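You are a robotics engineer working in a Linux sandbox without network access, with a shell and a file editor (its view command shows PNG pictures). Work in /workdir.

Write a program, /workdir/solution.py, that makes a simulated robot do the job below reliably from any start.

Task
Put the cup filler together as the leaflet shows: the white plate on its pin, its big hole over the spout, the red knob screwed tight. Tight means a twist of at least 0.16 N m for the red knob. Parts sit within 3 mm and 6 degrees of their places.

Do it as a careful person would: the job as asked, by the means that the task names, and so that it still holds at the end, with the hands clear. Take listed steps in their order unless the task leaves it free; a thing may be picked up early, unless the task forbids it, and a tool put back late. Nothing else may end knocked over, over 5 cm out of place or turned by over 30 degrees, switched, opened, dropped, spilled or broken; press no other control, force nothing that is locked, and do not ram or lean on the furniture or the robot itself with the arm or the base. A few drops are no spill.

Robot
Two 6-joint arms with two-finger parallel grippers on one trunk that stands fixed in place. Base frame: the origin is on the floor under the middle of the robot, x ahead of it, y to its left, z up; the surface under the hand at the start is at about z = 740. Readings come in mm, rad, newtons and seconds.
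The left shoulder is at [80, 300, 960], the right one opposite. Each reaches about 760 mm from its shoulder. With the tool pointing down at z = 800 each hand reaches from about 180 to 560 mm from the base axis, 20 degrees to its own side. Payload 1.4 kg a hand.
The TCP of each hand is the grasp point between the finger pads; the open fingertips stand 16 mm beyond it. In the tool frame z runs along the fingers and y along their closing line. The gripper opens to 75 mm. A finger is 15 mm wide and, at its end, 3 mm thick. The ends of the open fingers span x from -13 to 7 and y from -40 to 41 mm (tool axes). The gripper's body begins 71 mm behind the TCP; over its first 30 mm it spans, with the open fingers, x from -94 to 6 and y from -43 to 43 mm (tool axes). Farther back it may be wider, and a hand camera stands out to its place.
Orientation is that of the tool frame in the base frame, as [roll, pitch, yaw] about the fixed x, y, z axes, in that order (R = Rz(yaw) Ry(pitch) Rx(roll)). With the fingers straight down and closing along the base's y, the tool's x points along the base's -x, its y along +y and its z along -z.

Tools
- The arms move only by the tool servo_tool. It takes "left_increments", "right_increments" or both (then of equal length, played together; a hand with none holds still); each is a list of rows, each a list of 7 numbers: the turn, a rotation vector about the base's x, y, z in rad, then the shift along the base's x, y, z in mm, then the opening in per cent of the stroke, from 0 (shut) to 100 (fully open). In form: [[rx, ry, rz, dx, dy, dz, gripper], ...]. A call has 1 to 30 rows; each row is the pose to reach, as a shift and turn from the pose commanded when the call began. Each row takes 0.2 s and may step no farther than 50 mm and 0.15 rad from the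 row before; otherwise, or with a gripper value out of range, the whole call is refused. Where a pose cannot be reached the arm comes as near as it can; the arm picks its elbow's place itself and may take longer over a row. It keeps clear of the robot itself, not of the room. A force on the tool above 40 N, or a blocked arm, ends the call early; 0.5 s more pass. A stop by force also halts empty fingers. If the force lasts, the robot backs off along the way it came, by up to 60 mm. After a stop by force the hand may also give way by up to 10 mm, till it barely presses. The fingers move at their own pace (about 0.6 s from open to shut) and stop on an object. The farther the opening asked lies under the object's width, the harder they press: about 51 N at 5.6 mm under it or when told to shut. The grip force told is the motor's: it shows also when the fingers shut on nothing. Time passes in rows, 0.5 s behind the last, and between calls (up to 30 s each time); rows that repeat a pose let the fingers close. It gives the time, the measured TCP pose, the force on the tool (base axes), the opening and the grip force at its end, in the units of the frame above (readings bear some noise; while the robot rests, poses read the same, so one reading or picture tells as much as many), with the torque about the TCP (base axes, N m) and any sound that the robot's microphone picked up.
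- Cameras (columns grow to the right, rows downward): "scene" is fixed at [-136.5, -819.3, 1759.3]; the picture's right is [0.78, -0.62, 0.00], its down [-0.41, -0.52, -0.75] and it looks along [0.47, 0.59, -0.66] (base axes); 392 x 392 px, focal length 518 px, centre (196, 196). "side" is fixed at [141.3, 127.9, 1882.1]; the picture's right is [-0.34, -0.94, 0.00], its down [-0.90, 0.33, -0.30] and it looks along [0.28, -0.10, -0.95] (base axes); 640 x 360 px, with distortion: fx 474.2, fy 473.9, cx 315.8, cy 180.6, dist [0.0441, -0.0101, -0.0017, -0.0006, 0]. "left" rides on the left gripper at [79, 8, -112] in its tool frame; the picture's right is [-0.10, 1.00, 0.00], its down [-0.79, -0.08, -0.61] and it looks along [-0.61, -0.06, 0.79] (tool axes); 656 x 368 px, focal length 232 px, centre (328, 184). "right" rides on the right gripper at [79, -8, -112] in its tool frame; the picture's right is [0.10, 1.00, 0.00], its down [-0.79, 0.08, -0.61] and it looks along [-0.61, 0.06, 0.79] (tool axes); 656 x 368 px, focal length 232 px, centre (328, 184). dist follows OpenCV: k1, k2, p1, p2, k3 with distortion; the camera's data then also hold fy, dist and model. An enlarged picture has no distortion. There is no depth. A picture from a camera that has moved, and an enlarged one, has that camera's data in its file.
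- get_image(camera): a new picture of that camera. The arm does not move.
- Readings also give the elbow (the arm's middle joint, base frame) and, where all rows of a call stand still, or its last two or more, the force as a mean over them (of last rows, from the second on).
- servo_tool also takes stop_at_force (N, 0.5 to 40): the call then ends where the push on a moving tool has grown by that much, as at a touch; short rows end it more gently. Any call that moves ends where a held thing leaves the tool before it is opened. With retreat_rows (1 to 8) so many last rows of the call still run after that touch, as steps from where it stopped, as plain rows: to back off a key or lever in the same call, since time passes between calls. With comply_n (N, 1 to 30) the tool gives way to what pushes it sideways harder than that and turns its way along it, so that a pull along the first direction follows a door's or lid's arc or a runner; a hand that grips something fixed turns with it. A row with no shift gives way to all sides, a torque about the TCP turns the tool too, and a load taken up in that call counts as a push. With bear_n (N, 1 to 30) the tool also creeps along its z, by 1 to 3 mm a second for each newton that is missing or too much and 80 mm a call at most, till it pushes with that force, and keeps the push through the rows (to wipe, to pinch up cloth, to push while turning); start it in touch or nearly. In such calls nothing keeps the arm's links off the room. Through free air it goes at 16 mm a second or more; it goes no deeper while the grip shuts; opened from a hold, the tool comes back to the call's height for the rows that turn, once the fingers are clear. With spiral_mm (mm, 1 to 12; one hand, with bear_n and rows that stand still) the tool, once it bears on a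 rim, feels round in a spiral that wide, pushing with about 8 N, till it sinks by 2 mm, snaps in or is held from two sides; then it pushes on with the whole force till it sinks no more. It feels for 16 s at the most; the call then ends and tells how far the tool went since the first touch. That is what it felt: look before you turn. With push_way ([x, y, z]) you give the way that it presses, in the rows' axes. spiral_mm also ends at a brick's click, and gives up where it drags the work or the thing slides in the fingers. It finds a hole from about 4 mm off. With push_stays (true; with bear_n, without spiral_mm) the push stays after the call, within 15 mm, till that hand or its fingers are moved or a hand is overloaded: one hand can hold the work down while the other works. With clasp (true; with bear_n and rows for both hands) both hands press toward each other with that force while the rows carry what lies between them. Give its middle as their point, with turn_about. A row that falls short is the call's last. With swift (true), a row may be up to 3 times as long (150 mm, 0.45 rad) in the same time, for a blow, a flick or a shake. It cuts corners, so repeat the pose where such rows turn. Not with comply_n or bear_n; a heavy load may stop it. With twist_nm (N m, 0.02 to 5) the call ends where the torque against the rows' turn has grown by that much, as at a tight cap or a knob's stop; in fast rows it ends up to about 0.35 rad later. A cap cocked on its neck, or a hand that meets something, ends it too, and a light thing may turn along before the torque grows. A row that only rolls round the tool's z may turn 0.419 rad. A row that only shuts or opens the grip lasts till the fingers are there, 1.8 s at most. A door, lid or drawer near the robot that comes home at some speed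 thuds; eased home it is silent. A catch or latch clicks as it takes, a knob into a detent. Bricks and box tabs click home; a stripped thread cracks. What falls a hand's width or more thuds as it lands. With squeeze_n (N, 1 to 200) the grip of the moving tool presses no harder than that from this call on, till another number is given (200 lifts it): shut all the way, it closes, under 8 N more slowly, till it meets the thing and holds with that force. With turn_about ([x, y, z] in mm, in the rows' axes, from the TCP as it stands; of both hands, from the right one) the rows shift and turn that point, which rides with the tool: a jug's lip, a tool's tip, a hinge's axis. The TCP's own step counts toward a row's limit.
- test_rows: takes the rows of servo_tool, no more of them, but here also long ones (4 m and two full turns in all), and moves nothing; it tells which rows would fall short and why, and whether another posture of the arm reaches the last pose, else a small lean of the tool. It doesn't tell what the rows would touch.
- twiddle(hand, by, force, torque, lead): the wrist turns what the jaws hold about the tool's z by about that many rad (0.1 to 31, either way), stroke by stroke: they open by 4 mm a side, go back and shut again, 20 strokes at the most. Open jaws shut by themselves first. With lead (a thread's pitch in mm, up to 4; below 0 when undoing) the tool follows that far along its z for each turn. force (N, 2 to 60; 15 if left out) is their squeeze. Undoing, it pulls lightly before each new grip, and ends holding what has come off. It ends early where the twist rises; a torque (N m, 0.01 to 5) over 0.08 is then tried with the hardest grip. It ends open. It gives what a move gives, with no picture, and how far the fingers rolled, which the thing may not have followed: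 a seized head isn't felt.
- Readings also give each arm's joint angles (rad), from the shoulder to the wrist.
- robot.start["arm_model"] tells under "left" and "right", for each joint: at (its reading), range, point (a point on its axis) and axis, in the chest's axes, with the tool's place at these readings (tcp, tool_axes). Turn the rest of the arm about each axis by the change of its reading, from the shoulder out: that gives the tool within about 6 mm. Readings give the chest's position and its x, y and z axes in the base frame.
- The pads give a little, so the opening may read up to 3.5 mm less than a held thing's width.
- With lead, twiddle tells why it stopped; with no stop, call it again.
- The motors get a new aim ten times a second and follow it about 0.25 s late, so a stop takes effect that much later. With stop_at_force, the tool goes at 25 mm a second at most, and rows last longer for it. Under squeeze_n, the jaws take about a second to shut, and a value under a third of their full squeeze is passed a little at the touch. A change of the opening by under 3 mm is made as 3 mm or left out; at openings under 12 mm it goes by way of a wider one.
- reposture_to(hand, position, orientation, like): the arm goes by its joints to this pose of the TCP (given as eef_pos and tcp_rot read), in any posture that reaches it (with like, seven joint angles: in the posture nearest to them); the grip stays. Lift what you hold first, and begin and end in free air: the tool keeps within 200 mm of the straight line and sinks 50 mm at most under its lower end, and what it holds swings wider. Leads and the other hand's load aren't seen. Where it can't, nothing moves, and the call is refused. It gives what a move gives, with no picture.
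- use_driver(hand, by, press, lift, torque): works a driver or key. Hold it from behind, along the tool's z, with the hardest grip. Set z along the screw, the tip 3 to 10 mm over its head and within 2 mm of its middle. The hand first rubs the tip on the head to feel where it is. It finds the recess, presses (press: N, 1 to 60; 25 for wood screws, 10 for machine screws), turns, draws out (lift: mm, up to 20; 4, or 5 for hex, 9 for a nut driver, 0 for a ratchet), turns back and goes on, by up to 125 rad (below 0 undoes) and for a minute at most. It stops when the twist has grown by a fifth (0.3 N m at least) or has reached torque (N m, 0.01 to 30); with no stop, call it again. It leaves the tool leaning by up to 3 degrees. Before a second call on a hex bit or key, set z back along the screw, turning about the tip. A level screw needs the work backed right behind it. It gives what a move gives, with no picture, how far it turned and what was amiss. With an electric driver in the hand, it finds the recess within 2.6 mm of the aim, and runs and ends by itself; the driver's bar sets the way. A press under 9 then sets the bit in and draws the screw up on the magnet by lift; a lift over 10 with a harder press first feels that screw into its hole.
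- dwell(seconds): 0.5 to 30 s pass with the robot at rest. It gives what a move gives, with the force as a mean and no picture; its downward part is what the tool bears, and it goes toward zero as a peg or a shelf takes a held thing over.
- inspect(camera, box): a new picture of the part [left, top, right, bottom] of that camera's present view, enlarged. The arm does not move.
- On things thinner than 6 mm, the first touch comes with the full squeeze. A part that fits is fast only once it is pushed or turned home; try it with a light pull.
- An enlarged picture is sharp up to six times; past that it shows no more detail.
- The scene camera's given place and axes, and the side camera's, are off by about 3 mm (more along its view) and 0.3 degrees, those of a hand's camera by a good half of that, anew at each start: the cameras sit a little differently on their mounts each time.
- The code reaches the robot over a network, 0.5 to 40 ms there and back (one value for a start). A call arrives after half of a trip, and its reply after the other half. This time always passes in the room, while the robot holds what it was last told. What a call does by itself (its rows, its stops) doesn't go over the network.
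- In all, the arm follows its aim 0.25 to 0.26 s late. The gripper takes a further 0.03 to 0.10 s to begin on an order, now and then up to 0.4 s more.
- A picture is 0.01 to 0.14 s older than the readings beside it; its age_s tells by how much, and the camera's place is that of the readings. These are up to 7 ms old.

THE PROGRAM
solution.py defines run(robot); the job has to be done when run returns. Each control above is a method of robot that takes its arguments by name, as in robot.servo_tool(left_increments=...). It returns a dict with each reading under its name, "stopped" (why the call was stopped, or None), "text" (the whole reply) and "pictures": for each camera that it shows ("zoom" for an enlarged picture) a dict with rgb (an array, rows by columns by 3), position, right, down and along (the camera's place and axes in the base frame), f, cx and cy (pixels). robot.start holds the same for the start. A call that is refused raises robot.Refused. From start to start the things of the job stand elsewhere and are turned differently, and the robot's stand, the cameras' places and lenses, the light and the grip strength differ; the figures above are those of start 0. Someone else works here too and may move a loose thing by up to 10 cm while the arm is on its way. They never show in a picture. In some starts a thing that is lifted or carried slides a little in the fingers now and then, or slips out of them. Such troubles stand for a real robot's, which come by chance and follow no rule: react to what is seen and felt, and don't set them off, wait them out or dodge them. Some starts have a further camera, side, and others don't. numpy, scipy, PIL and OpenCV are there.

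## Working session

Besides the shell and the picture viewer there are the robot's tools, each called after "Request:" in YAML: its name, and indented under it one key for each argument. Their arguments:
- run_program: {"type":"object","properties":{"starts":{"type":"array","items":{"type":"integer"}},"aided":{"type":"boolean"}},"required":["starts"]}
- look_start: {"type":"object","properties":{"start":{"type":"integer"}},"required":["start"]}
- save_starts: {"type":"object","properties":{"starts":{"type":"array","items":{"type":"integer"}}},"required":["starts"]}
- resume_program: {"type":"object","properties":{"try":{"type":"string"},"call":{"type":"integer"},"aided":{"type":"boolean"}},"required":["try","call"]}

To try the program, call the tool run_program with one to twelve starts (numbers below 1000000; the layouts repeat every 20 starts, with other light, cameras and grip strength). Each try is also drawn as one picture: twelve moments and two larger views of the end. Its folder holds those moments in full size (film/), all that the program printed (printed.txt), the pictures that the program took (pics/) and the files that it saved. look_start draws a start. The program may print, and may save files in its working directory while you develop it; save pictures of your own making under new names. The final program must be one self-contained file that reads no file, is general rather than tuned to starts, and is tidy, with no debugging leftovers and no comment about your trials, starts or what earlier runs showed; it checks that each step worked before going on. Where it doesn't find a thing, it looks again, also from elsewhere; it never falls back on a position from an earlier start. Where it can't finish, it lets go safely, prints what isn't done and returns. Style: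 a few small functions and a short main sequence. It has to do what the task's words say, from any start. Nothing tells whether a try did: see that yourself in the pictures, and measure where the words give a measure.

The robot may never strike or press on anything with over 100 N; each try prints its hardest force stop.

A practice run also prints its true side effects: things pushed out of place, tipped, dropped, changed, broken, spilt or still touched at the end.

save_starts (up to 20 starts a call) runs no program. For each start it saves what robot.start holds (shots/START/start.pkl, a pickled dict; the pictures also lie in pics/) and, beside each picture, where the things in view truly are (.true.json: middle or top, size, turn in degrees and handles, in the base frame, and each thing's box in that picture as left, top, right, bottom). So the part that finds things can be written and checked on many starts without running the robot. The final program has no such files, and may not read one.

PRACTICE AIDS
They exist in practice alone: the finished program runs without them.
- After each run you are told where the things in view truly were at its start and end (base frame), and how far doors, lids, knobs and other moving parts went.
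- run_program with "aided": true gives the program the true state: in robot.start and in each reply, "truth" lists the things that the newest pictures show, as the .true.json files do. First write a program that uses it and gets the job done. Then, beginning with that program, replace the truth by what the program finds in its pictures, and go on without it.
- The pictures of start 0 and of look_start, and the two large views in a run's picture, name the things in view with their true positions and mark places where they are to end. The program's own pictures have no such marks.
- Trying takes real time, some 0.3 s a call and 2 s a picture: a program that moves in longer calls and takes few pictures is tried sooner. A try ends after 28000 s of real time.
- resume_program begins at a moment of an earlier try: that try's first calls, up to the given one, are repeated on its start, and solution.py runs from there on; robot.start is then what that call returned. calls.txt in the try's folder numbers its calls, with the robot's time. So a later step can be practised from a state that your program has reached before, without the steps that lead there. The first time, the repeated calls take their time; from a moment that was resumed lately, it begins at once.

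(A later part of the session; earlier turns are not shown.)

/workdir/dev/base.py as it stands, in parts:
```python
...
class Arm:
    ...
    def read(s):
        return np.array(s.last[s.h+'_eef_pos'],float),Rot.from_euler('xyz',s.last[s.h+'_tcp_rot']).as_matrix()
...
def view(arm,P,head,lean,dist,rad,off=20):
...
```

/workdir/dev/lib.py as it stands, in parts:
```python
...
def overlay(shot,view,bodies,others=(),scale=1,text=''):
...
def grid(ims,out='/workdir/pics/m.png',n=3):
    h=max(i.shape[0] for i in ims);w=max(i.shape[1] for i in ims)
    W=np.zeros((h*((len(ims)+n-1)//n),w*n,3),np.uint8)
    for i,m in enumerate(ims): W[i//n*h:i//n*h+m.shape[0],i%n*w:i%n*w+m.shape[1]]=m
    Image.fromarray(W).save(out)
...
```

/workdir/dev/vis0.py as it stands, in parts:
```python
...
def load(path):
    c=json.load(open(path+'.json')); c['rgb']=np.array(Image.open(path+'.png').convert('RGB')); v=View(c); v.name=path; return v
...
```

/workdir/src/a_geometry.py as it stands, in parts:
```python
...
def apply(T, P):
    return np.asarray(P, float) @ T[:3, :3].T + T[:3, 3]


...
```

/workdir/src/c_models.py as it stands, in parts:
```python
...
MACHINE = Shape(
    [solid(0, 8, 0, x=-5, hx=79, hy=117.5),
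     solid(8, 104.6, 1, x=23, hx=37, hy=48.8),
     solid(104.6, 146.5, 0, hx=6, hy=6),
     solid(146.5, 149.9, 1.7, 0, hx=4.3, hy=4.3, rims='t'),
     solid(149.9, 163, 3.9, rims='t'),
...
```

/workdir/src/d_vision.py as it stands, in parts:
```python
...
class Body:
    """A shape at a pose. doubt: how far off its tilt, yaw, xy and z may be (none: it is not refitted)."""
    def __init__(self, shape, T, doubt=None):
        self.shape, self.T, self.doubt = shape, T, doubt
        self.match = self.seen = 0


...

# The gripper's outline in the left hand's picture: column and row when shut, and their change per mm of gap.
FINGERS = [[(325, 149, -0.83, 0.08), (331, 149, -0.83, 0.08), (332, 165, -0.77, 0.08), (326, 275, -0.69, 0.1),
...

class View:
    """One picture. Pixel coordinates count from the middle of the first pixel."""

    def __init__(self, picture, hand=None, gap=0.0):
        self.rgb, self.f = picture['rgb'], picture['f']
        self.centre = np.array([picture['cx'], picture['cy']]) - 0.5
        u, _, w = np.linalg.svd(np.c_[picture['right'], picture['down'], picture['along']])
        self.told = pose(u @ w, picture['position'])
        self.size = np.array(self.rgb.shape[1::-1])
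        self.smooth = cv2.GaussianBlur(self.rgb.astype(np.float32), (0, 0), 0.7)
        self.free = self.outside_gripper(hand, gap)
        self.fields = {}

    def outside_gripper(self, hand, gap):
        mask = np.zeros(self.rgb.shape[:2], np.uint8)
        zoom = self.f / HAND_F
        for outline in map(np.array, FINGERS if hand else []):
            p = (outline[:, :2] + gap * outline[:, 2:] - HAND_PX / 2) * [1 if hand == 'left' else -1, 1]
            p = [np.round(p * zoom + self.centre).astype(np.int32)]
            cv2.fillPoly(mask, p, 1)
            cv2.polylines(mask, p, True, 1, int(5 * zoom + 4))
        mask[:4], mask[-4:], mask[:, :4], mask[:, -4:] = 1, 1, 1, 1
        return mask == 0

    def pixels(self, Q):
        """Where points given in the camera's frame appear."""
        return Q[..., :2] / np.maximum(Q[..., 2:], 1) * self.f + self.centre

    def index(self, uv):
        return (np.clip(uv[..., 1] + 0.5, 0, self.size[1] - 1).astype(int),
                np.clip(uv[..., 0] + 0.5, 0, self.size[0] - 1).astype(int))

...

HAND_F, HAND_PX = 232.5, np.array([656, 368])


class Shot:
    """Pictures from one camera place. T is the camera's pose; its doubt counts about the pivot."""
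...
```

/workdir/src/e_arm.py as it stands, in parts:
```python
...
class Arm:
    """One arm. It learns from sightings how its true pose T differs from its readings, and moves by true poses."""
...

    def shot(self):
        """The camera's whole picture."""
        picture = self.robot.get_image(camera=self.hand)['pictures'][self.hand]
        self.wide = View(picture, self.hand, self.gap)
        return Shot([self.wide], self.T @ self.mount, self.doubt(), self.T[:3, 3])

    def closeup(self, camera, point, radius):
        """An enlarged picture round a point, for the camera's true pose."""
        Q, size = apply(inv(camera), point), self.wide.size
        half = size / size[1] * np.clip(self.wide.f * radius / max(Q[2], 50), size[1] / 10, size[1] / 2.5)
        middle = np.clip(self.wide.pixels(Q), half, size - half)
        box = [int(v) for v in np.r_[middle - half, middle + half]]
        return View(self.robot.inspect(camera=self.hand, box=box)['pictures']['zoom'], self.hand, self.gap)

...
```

Request:
run_program:
  starts: [0,1,2,3,4,10]

```text
start 0: the program ran to its end; ended at 49 s after 50 calls; force stops 0; side effects: none; picture: runs/006_start0/film.png
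truly, at the start (base frame, mm): orange spout middle [453.0, 249.0, 768.0], turned -100.0 degrees; white slide plate middle [600.0, 279.0, 751.0], turned -81.0 degrees; cup wheel middle [559.0, -193.0, 751.0], turned -91.0 degrees; blue dosing cup middle [426.0, -93.0, 758.0], turned -121.0 degrees; blue dosing cup middle [433.0, -192.0, 758.0], turned -78.0 degrees; blue dosing cup middle [413.0, -316.0, 758.0], turned -74.0 degrees; blue dosing cup middle [503.0, -333.0, 758.0], turned -113.0 degrees; black bridge middle [549.0, 451.0, 752.0], turned 18.0 degrees; steel hopper middle [614.0, -349.0, 786.0], turned -81.0 degrees; red knob middle [353.0, 178.0, 750.0], turned -96.0 degrees; blue clamp frame middle [555.0, -540.0, 758.0], turned -90.0 degrees; thumb nut middle [455.0, -580.0, 746.0], turned -90.0 degrees; frame rest middle [555.0, -540.0, 748.0], turned -90.0 degrees
truly, at the end (base frame, mm): orange spout middle [453.0, 249.0, 768.0], turned -100.0 degrees; white slide plate middle [600.0, 279.0, 751.0], turned -81.0 degrees; cup wheel middle [559.0, -193.0, 751.0], turned -91.0 degrees; blue dosing cup middle [426.0, -93.0, 758.0], turned -121.0 degrees; blue dosing cup middle [433.0, -192.0, 758.0], turned -78.0 degrees; blue dosing cup middle [413.0, -316.0, 758.0], turned -74.0 degrees; blue dosing cup middle [503.0, -333.0, 758.0], turned -113.0 degrees; black bridge middle [549.0, 451.0, 752.0], turned 18.0 degrees; steel hopper middle [614.0, -349.0, 786.0], turned -81.0 degrees; red knob middle [353.0, 178.0, 750.0], turned -96.0 degrees
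left (np.float64(0.7794502683355042), array([535.1,  35.1, 752.6]), array([-2.8, -0.8,  2.1]))
0 0.72 [ 2.7  0.6 -0.1] [  3.9 -13.6  -3.2] doubt [5.  6.6 5.8] [36.7 37.  33.5] 1.4
1 0.72 [-0.6 -0.3  0.1] [-4.  -1.2  1.6] doubt [1.  1.  0.9] [7.5 9.7 5.1] 0.7
2 0.64 [ 0.1 -0.3 -0. ] [-1.1 -2.3  2.4] doubt [1.2 1.4 0.9] [5.2 6.2 5.3] 0.8
3 0.73 [ 0.1  0.3 -0.1] [ 2.9  1.8 -2.4] doubt [0.9 0.9 0.8] [5.6 5.1 4.5] 0.9
[-1.7 -0.1  0.3  1.7  0.3 -2.4] [  4.4 -23.7   1. ] [-2.4 -0.8  1.3]
right (np.float64(0.6692865319975065), array([585.2,  64.3, 823.3]), array([  3.4, -10.5,  -1.8]))
0 0.65 [-3.6  9.9  4.4] [ 15.3 -31.2 -22.1] doubt [5.  6.6 5.8] [36.8 37.  33.3] 1.5
1 0.66 [-0.4 -0.1  0.3] [ 1.  10.  -1.1] doubt [0.9 0.9 0.9] [6.7 7.2 4.7] 0.7
2 0.63 [-0.8  0.2 -0.3] [-0.3  2.2  6.1] doubt [1.2 1.4 0.9] [5.2 7.  5.4] 0.6
3 0.67 [-0.7  0.5  0.3] [ 4.2  0.3 -5. ] doubt [1.  1.  0.8] [6.  5.5 4.9] 0.6
[ 1.5 -0.2  2.4  7.7 -2.2 -1.9] [ 55.3 -22.7   1.8] [-0.8  1.1  0.7]
0.7797578466758056
0.7012901750046666
0.7621511589848535
0.6980647897609497
0.7221838545334353
0.7157690771230452
0.7632344339122251
0.7065619607744604

start 1: the program ran to its end; ended at 27 s after 26 calls; force stops 0; side effects: none; picture: runs/006_start1/film.png
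truly, at the start (base frame, mm): orange spout middle [415.0, 204.0, 768.0], turned -60.0 degrees; white slide plate middle [592.0, 246.0, 751.0], turned -102.0 degrees; cup wheel middle [611.0, -173.0, 751.0], turned -79.0 degrees; blue dosing cup middle [397.0, -33.0, 758.0], turned -79.0 degrees; blue dosing cup middle [370.0, -204.0, 758.0], turned -110.0 degrees; blue dosing cup middle [477.0, -214.0, 758.0], turned -80.0 degrees; blue dosing cup middle [552.0, -330.0, 758.0], turned -75.0 degrees; black bridge middle [459.0, 454.0, 752.0], turned 24.0 degrees; steel hopper middle [702.0, -365.0, 786.0], turned -88.0 degrees; red knob middle [326.0, 279.0, 750.0], turned -107.0 degrees; blue clamp frame middle [555.0, -540.0, 758.0], turned -90.0 degrees; thumb nut middle [455.0, -580.0, 746.0], turned -90.0 degrees; frame rest middle [555.0, -540.0, 748.0], turned -90.0 degrees
truly, at the end (base frame, mm): orange spout middle [415.0, 204.0, 768.0], turned -60.0 degrees; white slide plate middle [592.0, 246.0, 751.0], turned -102.0 degrees; cup wheel middle [611.0, -173.0, 751.0], turned -79.0 degrees; blue dosing cup middle [397.0, -33.0, 758.0], turned -79.0 degrees; blue dosing cup middle [370.0, -204.0, 758.0], turned -110.0 degrees; blue dosing cup middle [477.0, -214.0, 758.0], turned -80.0 degrees; blue dosing cup middle [552.0, -330.0, 758.0], turned -75.0 degrees; black bridge middle [459.0, 454.0, 752.0], turned 24.0 degrees; steel hopper middle [702.0, -365.0, 786.0], turned -88.0 degrees; red knob middle [326.0, 279.0, 750.0], turned -107.0 degrees; thumb nut middle [455.0, -580.0, 746.0], turned -90.0 degrees; blue clamp frame middle [555.0, -540.0, 758.0], turned -90.0 degrees; frame rest middle [555.0, -540.0, 748.0], turned -90.0 degrees
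left (np.float64(0.6394778449439548), array([525.3,  57.2, 713.1]), array([ 3.2,  1.8, -1.1]))
0 0.55 [-3.2 -2.  -0. ] [-10.8  18.2  10. ] doubt [5.  6.5 5.8] [36.8 37.2 33.7] 1.5
1 0.59 [ 0.  -0.4 -0.1] [4.7 2.7 0.3] doubt [1.1 0.9 0.9] [6.9 7.9 5.5] 0.8
2 0.53 [0.3 0.  0. ] [ 0.9  1.8 -1.7] doubt [1.2 1.3 0.9] [5.  6.3 5.5] 0.7
3 0.70 [0.1 0.1 0. ] [-4.3 -0.9 -2.5] doubt [1.  1.  0.8] [5.5 5.1 4.8] 0.7
[ 0.7 -0.1 -1.2 -2.2 -1.7  1.6] [-15.2  30.3  -0.4] [ 1.4  1.2 -1. ]
right (np.float64(0.7402599150792036), array([526.9,  32.5, 731.5]), array([ 2.4,  2.4, -3.2]))
0 0.70 [-2.2 -2.7  2.4] [-5.7 26.5  4.8] doubt [4.9 6.6 5.8] [36.7 37.  33.5] 1.3
1 0.69 [ 1.  -0.6 -0.2] [-6.1 -6.1  0.9] doubt [1.1 1.  0.9] [ 7.8 10.4  5.6] 0.8
2 0.70 [-0.5  0.2  0. ] [-0.2  1.5  4.1] doubt [1.2 1.3 0.9] [5.  6.  5.3] 0.7
3 0.70 [-0.2  0.1  0.2] [-1.8 -0.1 -2.8] doubt [1.  1.  0.8] [5.5 5.1 4.5] 0.7
[-0.9  0.1  0.3 -1.7  0.3 -3.9] [-15.8  28.7   4.1] [-1.  -0.4  0.4]

start 2: the program ran to its end; ended at 27 s after 26 calls; force stops 0; side effects: none; picture: runs/006_start2/film.png
truly, at the start (base frame, mm): orange spout middle [396.0, 156.0, 768.0], turned -57.0 degrees; white slide plate middle [589.0, 257.0, 751.0], turned -95.0 degrees; cup wheel middle [589.0, -157.0, 751.0], turned -103.0 degrees; blue dosing cup middle [330.0, -86.0, 758.0], turned -109.0 degrees; blue dosing cup middle [411.0, -220.0, 758.0], turned -99.0 degrees; blue dosing cup middle [330.0, -289.0, 758.0], turned -91.0 degrees; blue dosing cup middle [422.0, -309.0, 758.0], turned -113.0 degrees; black bridge middle [525.0, 465.0, 752.0], turned -14.0 degrees; steel hopper middle [635.0, -348.0, 786.0], turned -58.0 degrees; red knob middle [408.0, 246.0, 750.0], turned -59.0 degrees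; blue clamp frame middle [555.0, -540.0, 758.0], turned -90.0 degrees; thumb nut middle [455.0, -580.0, 746.0], turned -90.0 degrees; frame rest middle [555.0, -540.0, 748.0], turned -90.0 degrees; cup filler leaflet middle [806.0, 101.0, 873.0], turned -90.0 degrees
truly, at the end (base frame, mm): orange spout middle [396.0, 156.0, 768.0], turned -57.0 degrees; white slide plate middle [589.0, 257.0, 751.0], turned -95.0 degrees; cup wheel middle [589.0, -157.0, 751.0], turned -103.0 degrees; blue dosing cup middle [330.0, -86.0, 758.0], turned -109.0 degrees; blue dosing cup middle [411.0, -220.0, 758.0], turned -99.0 degrees; blue dosing cup middle [330.0, -289.0, 758.0], turned -91.0 degrees; blue dosing cup middle [422.0, -309.0, 758.0], turned -113.0 degrees; black bridge middle [525.0, 465.0, 752.0], turned -14.0 degrees; steel hopper middle [635.0, -348.0, 786.0], turned -58.0 degrees; red knob middle [408.0, 246.0, 750.0], turned -59.0 degrees; thumb nut middle [455.0, -580.0, 746.0], turned -90.0 degrees; blue clamp frame middle [555.0, -540.0, 758.0], turned -90.0 degrees; frame rest middle [555.0, -540.0, 748.0], turned -90.0 degrees
left (np.float64(0.7379473689740286), array([524.1,  35. , 732.2]), array([-1.4,  1. , -0.7]))
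0 0.69 [ 1.1 -1.3 -0.2] [-5.3 -5.9  4.9] doubt [5.  6.5 5.8] [36.8 37.1 33.6] 1.2
1 0.68 [-0.4  0.   0.3] [3.9 1.6 1.3] doubt [1.  1.  0.9] [7.4 9.5 5.3] 0.8
2 0.66 [ 0.4  0.2 -0.3] [-1.2 -1.7  1.2] doubt [1.2 1.4 0.9] [5.1 6.2 5.3] 0.7
3 0.77 [ 0.2  0.2 -0.2] [-0.2 -0.4 -1.6] doubt [0.9 0.9 0.8] [5.5 5.1 4.6] 0.9
[ 1.2  0.2 -0.6  0.   1.4  0.2] [-5.8 -2.   2.3] [-0.8 -0.8  0. ]
right (np.float64(0.7336855292366602), array([517.3,  38.2, 721. ]), array([-0. ,  2.3,  0.5]))
0 0.69 [ 0.  -2.6 -1.3] [-11.9   2.4   7.8] doubt [5.  6.5 5.8] [36.8 37.1 33.6] 1.4
1 0.67 [ 0.4 -0.  -0.1] [ 0.9 -4.3 -0.3] doubt [1.1 1.  0.9] [7.3 9.4 5.6] 0.8
2 0.66 [-0.5  0.5  0.2] [-0.9 -0.8  1.9] doubt [1.2 1.3 0.9] [5.  6.1 5.4] 0.8
3 0.70 [-0.2  0.2  0.2] [-2.4  2.  -2.6] doubt [0.9 0.9 0.8] [5.5 5.1 4.6] 0.8
[-0.4  0.  -0.5 -1.6  1.2  0.3] [-19.7   2.1   2.4] [ 0.9  0.7 -0.7]

start 3: the program ran to its end; ended at 27 s after 26 calls; force stops 0; side effects: none; picture: runs/006_start3/film.png
truly, at the start (base frame, mm): orange spout middle [366.0, 201.0, 768.0], turned -75.0 degrees; white slide plate middle [573.0, 275.0, 751.0], turned -85.0 degrees; cup wheel middle [600.0, -207.0, 751.0], turned -91.0 degrees; blue dosing cup middle [381.0, -107.0, 758.0], turned -88.0 degrees; blue dosing cup middle [459.0, -109.0, 758.0], turned -79.0 degrees; blue dosing cup middle [477.0, -219.0, 758.0], turned -78.0 degrees; blue dosing cup middle [467.0, -300.0, 758.0], turned -120.0 degrees; black bridge middle [538.0, 427.0, 752.0], turned 3.0 degrees; steel hopper middle [656.0, -370.0, 786.0], turned -92.0 degrees; red knob middle [415.0, 327.0, 750.0], turned -84.0 degrees; blue clamp frame middle [555.0, -540.0, 758.0], turned -90.0 degrees; thumb nut middle [455.0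, -580.0, 746.0], turned -90.0 degrees; frame rest middle [555.0, -540.0, 748.0], turned -90.0 degrees
truly, at the end (base frame, mm): orange spout middle [366.0, 201.0, 768.0], turned -75.0 degrees; white slide plate middle [573.0, 275.0, 751.0], turned -85.0 degrees; cup wheel middle [600.0, -207.0, 751.0], turned -91.0 degrees; blue dosing cup middle [381.0, -107.0, 758.0], turned -88.0 degrees; blue dosing cup middle [459.0, -109.0, 758.0], turned -79.0 degrees; blue dosing cup middle [477.0, -219.0, 758.0], turned -78.0 degrees; blue dosing cup middle [467.0, -300.0, 758.0], turned -120.0 degrees; black bridge middle [538.0, 427.0, 752.0], turned 3.0 degrees; steel hopper middle [656.0, -370.0, 786.0], turned -92.0 degrees; red knob middle [415.0, 327.0, 750.0], turned -84.0 degrees; thumb nut middle [455.0, -580.0, 746.0], turned -90.0 degrees; blue clamp frame middle [555.0, -540.0, 758.0], turned -90.0 degrees; frame rest middle [555.0, -540.0, 748.0], turned -90.0 degrees
left (np.float64(0.7814894808485965), array([522.6,  36.8, 733.4]), array([-2.4,  1.8,  1.4]))
0 0.72 [ 2.3 -2.  -0.1] [ -9.1 -11.9   3.3] doubt [5.  6.5 5.8] [36.7 37.1 33.6] 1.3
1 0.72 [-0.6 -0.2  0.1] [-2.   3.3 -0. ] doubt [1.1 1.  0.9] [ 7.5 10.   5.5] 0.7
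2 0.69 [ 0.4  0.1 -0.2] [-1.1 -1.6  1.5] doubt [1.2 1.3 0.9] [5.1 6.1 5.3] 0.7
3 0.78 [ 0.   0.2 -0.1] [ 1.2  0.7 -1.2] doubt [0.9 0.9 0.8] [5.4 5.1 4.5] 0.8
[-0.6 -0.1 -0.2 -0.3  1.7 -2. ] [-15.7 -17.5   0.5] [-1.2 -0.8  0.6]
right (np.float64(0.7148838259593627), array([548.2,  53.1, 767.1]), array([ 1.9, -3.1,  0.3]))
0 0.69 [-1.9  3.   2. ] [ -0.6 -14.1  -7.1] doubt [4.9 6.6 5.8] [36.8 37.1 33.5] 1.3
1 0.69 [ 0.2 -0.2 -0.2] [1.  3.4 1.6] doubt [1.  0.9 0.9] [7.  8.3 4.8] 0.7
2 0.64 [ 0.   0.1 -0.1] [0.2 1.7 1.3] doubt [1.2 1.4 0.9] [5.2 6.5 5.4] 0.6
3 0.70 [-0.2  0.3  0.3] [-0.3  1.1 -1.7] doubt [1.  1.  0.8] [5.7 5.3 4.7] 0.7
[ 1.1  0.   0.9  2.7 -0.6 -0.8] [ 13.9 -12.6   2.6] [-0.2 -0.3 -0.1]

start 4: the program crashed; ended at 16 s after 15 calls; force stops 0; side effects: none; picture: runs/006_start4/film.png
truly, at the start (base frame, mm): orange spout middle [383.0, 107.0, 768.0], turned -84.0 degrees; white slide plate middle [571.0, 284.0, 751.0], turned -86.0 degrees; cup wheel middle [603.0, -168.0, 751.0], turned -99.0 degrees; blue dosing cup middle [441.0, -105.0, 758.0], turned -80.0 degrees; blue dosing cup middle [339.0, -134.0, 758.0], turned -80.0 degrees; blue dosing cup middle [347.0, -212.0, 758.0], turned -75.0 degrees; blue dosing cup middle [500.0, -372.0, 758.0], turned -63.0 degrees; black bridge middle [511.0, 462.0, 752.0], turned 3.0 degrees; steel hopper middle [674.0, -350.0, 786.0], turned -53.0 degrees; red knob middle [367.0, 267.0, 750.0], turned -104.0 degrees; blue clamp frame middle [555.0, -540.0, 758.0], turned -90.0 degrees; thumb nut middle [455.0, -580.0, 746.0], turned -90.0 degrees; frame rest middle [555.0, -540.0, 748.0], turned -90.0 degrees; cup filler leaflet middle [790.0, 154.0, 873.0], turned -95.0 degrees
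truly, at the end (base frame, mm): orange spout middle [383.0, 107.0, 768.0], turned -84.0 degrees; white slide plate middle [571.0, 284.0, 751.0], turned -86.0 degrees; cup wheel middle [603.0, -168.0, 751.0], turned -99.0 degrees; blue dosing cup middle [441.0, -105.0, 758.0], turned -80.0 degrees; blue dosing cup middle [339.0, -134.0, 758.0], turned -80.0 degrees; blue dosing cup middle [347.0, -212.0, 758.0], turned -75.0 degrees; blue dosing cup middle [500.0, -372.0, 758.0], turned -63.0 degrees; black bridge middle [511.0, 462.0, 752.0], turned 3.0 degrees; steel hopper middle [674.0, -350.0, 786.0], turned -53.0 degrees; red knob middle [367.0, 267.0, 750.0], turned -104.0 degrees
left (np.float64(0.7677707055736697), array([521.3,  32.3, 730.7]), array([ 0.5,  0.3, -2.2]))
0 0.70 [-0.6 -0.5  0. ] [-1.6  2.3  4.9] doubt [5.  6.6 5.8] [36.8 37.  33.5] 1.3
1 0.72 [ 0.3 -0.   0.1] [ 4.  -0.6 -0.2] doubt [1.  0.9 0.9] [7.  8.6 5.1] 0.8
2 0.70 [ 0.2  0.6 -0.1] [-0.5 -3.4  0.3] doubt [1.2 1.4 0.9] [5.1 6.4 5.4] 0.7
3 0.76 [ 0.1  0.1 -0.2] [-2.8 -0.7 -2.1] doubt [0.9 0.9 0.8] [5.6 5.1 4.6] 1.0
[ 2.4 -0.2  0.  -0.5  0.9  2. ] [ 0.  10.6  3.1] [-0.6  1.   0.1]
right None
Traceback (most recent call last):
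  File "solution.py", line 670, in run
    sh.T=M.T@inv(b.T)@sh.T
                 ^^^
AttributeError: 'NoneType' object has no attribute 'T'

start 10: the program ran to its end; ended at 27 s after 26 calls; force stops 0; side effects: none; picture: runs/006_start10/film.png
truly, at the start (base frame, mm): orange spout middle [367.0, 173.0, 768.0], turned -103.0 degrees; white slide plate middle [572.0, 260.0, 751.0], turned -85.0 degrees; cup wheel middle [562.0, -196.0, 751.0], turned -88.0 degrees; blue dosing cup middle [343.0, -7.0, 758.0], turned -90.0 degrees; blue dosing cup middle [337.0, -202.0, 758.0], turned -118.0 degrees; blue dosing cup middle [414.0, -306.0, 758.0], turned -83.0 degrees; blue dosing cup middle [589.0, -371.0, 758.0], turned -110.0 degrees; black bridge middle [453.0, 456.0, 752.0], turned 29.0 degrees; steel hopper middle [755.0, -239.0, 786.0], turned -105.0 degrees; red knob middle [344.0, 285.0, 750.0], turned -107.0 degrees; blue clamp frame middle [555.0, -540.0, 758.0], turned -90.0 degrees; thumb nut middle [455.0, -580.0, 746.0], turned -90.0 degrees; frame rest middle [555.0, -540.0, 748.0], turned -90.0 degrees; cup filler leaflet middle [793.0, 105.0, 873.0], turned -93.0 degrees
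truly, at the end (base frame, mm): orange spout middle [367.0, 173.0, 768.0], turned -103.0 degrees; white slide plate middle [572.0, 260.0, 751.0], turned -85.0 degrees; cup wheel middle [562.0, -196.0, 751.0], turned -88.0 degrees; blue dosing cup middle [343.0, -7.0, 758.0], turned -90.0 degrees; blue dosing cup middle [337.0, -202.0, 758.0], turned -118.0 degrees; blue dosing cup middle [414.0, -306.0, 758.0], turned -83.0 degrees; blue dosing cup middle [589.0, -371.0, 758.0], turned -110.0 degrees; black bridge middle [453.0, 456.0, 752.0], turned 29.0 degrees; steel hopper middle [755.0, -239.0, 786.0], turned -105.0 degrees; red knob middle [344.0, 285.0, 750.0], turned -107.0 degrees; thumb nut middle [455.0, -580.0, 746.0], turned -90.0 degrees; blue clamp frame middle [555.0, -540.0, 758.0], turned -90.0 degrees; frame rest middle [555.0, -540.0, 748.0], turned -90.0 degrees
left (np.float64(0.7004436753704587), array([543.7,  49.5, 745. ]), array([-0.4, -1.5,  2.9]))
0 0.66 [ 0.1  1.1 -0.1] [ 6.7 -0.7 -0.1] doubt [4.9 6.6 5.8] [36.8 37.  33.4] 1.5
1 0.64 [-0.8 -0.3  0.1] [-4.9 -0.6  2.2] doubt [1.  0.9 0.9] [7.2 8.8 4.8] 0.7
2 0.62 [ 0.2 -0.6  0.1] [ 1.9 -1.   2.8] doubt [1.2 1.4 0.9] [5.2 6.4 5.4] 0.8
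3 0.75 [ 0.3  0.5 -0.1] [-0.6  2.2 -3.6] doubt [1.  1.  0.8] [5.7 5.2 4.6] 0.7
[-2.9 -0.3  0.3  1.1 -2.8 -2.1] [ 7.5 -8.4  2.8] [-1.2  1.7  0.7]
right (np.float64(0.6925516998288677), array([559.6,  63.2, 781. ]), array([ 3.6, -5.8, -0.7]))
0 0.69 [-3.4  4.4  3.8] [ 29.   -9.4 -10. ] doubt [5.  6.5 5.8] [36.7 37.  33.5] 1.3
1 0.70 [0.1 0.1 0.1] [2.3 9.1 0.7] doubt [0.9 0.9 0.9] [7.1 8.4 4.6] 0.7
2 0.66 [-0.3  0.7  0. ] [-1.1  1.5  4.3] doubt [1.3 1.5 0.9] [5.3 6.7 5.1] 0.7
3 0.69 [-0.5  0.   0.1] [ 3.2  1.4 -2.7] doubt [1.  1.  0.8] [5.9 5.3 4.6] 0.7
[ 2.6 -0.1  0.8  4.8  0.4 -1.2] [53.  -8.1  2.7] [-0.8  1.5  0.2]
```

```bash
cd /workdir/dev; ls ../runs/006_start4/pics | tail -3; cat > t8.py <<'E'
from lib import *
M,L=pickle.load(open('../runs/006_start0/log.pkl','rb'))
ims=[]
for r in L:
    if r[0]!='grip': continue
    _,C,views,g,T,gap=r
    for rgb,f,c in views[1:]:
        im=rgb.copy()
        pr=lambda P:(lambda Q:Q[...,:2]/Q[...,2:]*f+c)(apply(inv(C)@T,P))
        y=-gap/2
        for x in range(-100,101,20): cv2.polylines(im,[pr([[x,y,-160],[x,y,20]]).round().astype(np.int32)],False,(255,0,0) if x==0 else(0,200,255),1)
        for z in range(-160,21,20): cv2.polylines(im,[pr([[-100,y,z],[100,y,z]]).round().astype(np.int32)],False,(255,0,0) if z==0 else(0,200,255),1)
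        ims.append(cv2.addWeighted(im,.4,(255*(rgb/255)**.6).astype(np.uint8),.6,0)[::-1,::-1])
ims[1]=np.array(Image.open(sorted(glob.glob('../runs/006_start4/pics/*right.png'))[-1]).convert('RGB'))
grid(ims,n=2)
E
python3 t8.py
```

```text
014_zoom.png
017_right.json
017_right.png
```

View /workdir/pics/m.png

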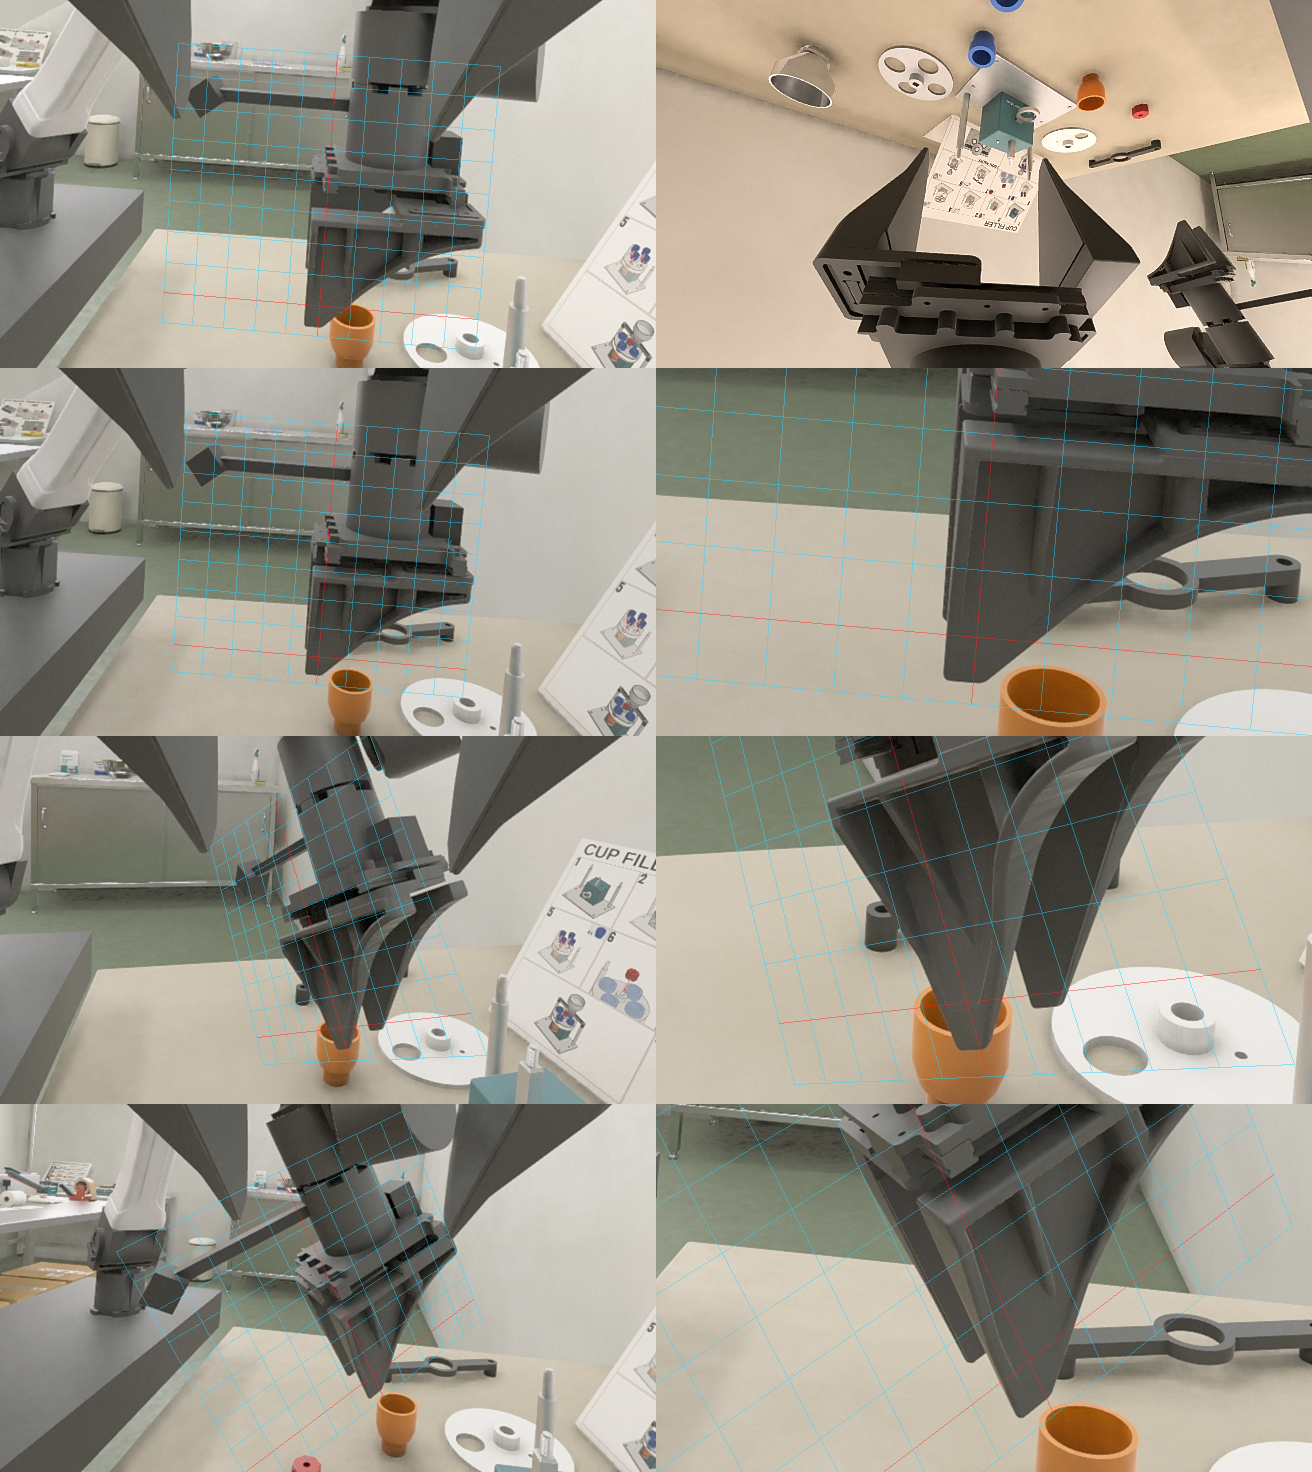

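```bash
cd /workdir; cat >> src/c_models.py <<'E'

# A finger in the tool frame: z, x of its front edge, thickness. Its back edge lies at x = 7.5.
FINGER = np.array([(15, -3, 3), (8, -10, 5), (0, -18, 7.5), (-10, -28, 10.5), (-20, -38, 14), (-35, -56, 20), (-55, -95, 29)])
PINCH = np.array([2.0, 0, 10])


def gripper(gap):
    """Corner points, in the tool frame, of the two fingers, the slide and the motor."""
    fingers = [[(x, side * (gap / 2 + y), z) for z, front, thick in FINGER
                for x, y in ((7.5, 0), (7.5, thick), (front / 2, thick), (front, 0), (front, min(thick, 5)))]
               for side in (1, -1)]
    slide = [(x, y, z) for x in (6, -44, -94) for y in (-45, 0, 45) for z in (-57, -85)]
    motor = [(30 * np.cos(a) - 43, 30 * np.sin(a), z) for a in np.arange(8) * np.pi / 4 for z in (-85, -140, -190)]
    return [np.array(points, float) for points in (*fingers, slide, motor)]
E
python3 - <<'E'
s=open('/workdir/src/d_vision.py').read()
a=s.index("# The gripper's outline in the left"); b=s.index("class View:")
s=s[:a]+s[b:]
s=s.replace("def __init__(self, picture, hand=None, gap=0.0):","def __init__(self, picture):")
s=s.replace("""        self.free = self.outside_gripper(hand, gap)
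""","""        self.free = np.zeros(self.rgb.shape[:2], bool)
        self.free[4:-4, 4:-4] = True
""")
a=s.index("    def outside_gripper"); b=s.index("    def pixels")
s=s[:a]+'''    def cover(self, T, pieces, margin=2.0):
        """Ignore what these convex pieces, at pose T in the camera's frame, may hide."""
        mask = np.zeros(self.free.shape, np.uint8)
        for Q in (apply(T, piece) for piece in pieces):
            Q = Q[Q[:, 2] > 25]
            if len(Q) > 2:
                outline = [cv2.convexHull(np.round(self.pixels(Q)).astype(np.int32))]
                cv2.fillPoly(mask, outline, 1)
                cv2.polylines(mask, outline, True, 1, int(2 * margin * self.f / Q[:, 2].max()) + 3)
        self.free &= mask == 0
        return self

'''+s[b:]
s=s.replace("""HAND_F, HAND_PX = 232.5, np.array([656, 368])


""","")
open('/workdir/src/d_vision.py','w').write(s)
s=open('/workdir/src/e_arm.py').read()
s=s.replace("View(picture, self.hand, self.gap)","self.view(picture)").replace("View(self.robot.inspect(camera=self.hand, box=box)['pictures']['zoom'], self.hand, self.gap)","self.view(self.robot.inspect(camera=self.hand, box=box)['pictures']['zoom'])")
s=s.replace("    def shot(self):","""    def view(self, picture):
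        return View(picture).cover(inv(self.mount), gripper(self.gap))

    def shot(self):""")
open('/workdir/src/e_arm.py','w').write(s)
E
cat >> dev/lib.py <<'E'
def mkview(rgb,f,c): return View(dict(rgb=rgb,f=f,cx=c[0]+.5,cy=c[1]+.5,right=[1,0,0],down=[0,1,0],along=[0,0,1],position=[0,0,0]))
def fakearm(h,s=0):
    class R: start=pickle.load(open(f'/workdir/shots/{s}/start.pkl','rb'))
    return Arm(R,h)
E
cd dev; cat > t9.py <<'E'
from lib import *
M,L=pickle.load(open('../runs/006_start1/log.pkl','rb'))
ims=[];A={h:fakearm(h) for h in('left','right')}
for h,C,views,g in L:
    v=mkview(*views[0]).cover(inv(A[h].mount),gripper(g)); ims.append(overlay(Shot([v],C),v,[Body(MACHINE,M)]))
grid(ims,n=2)
E
python3 t9.py
```

```text
(no output)
```

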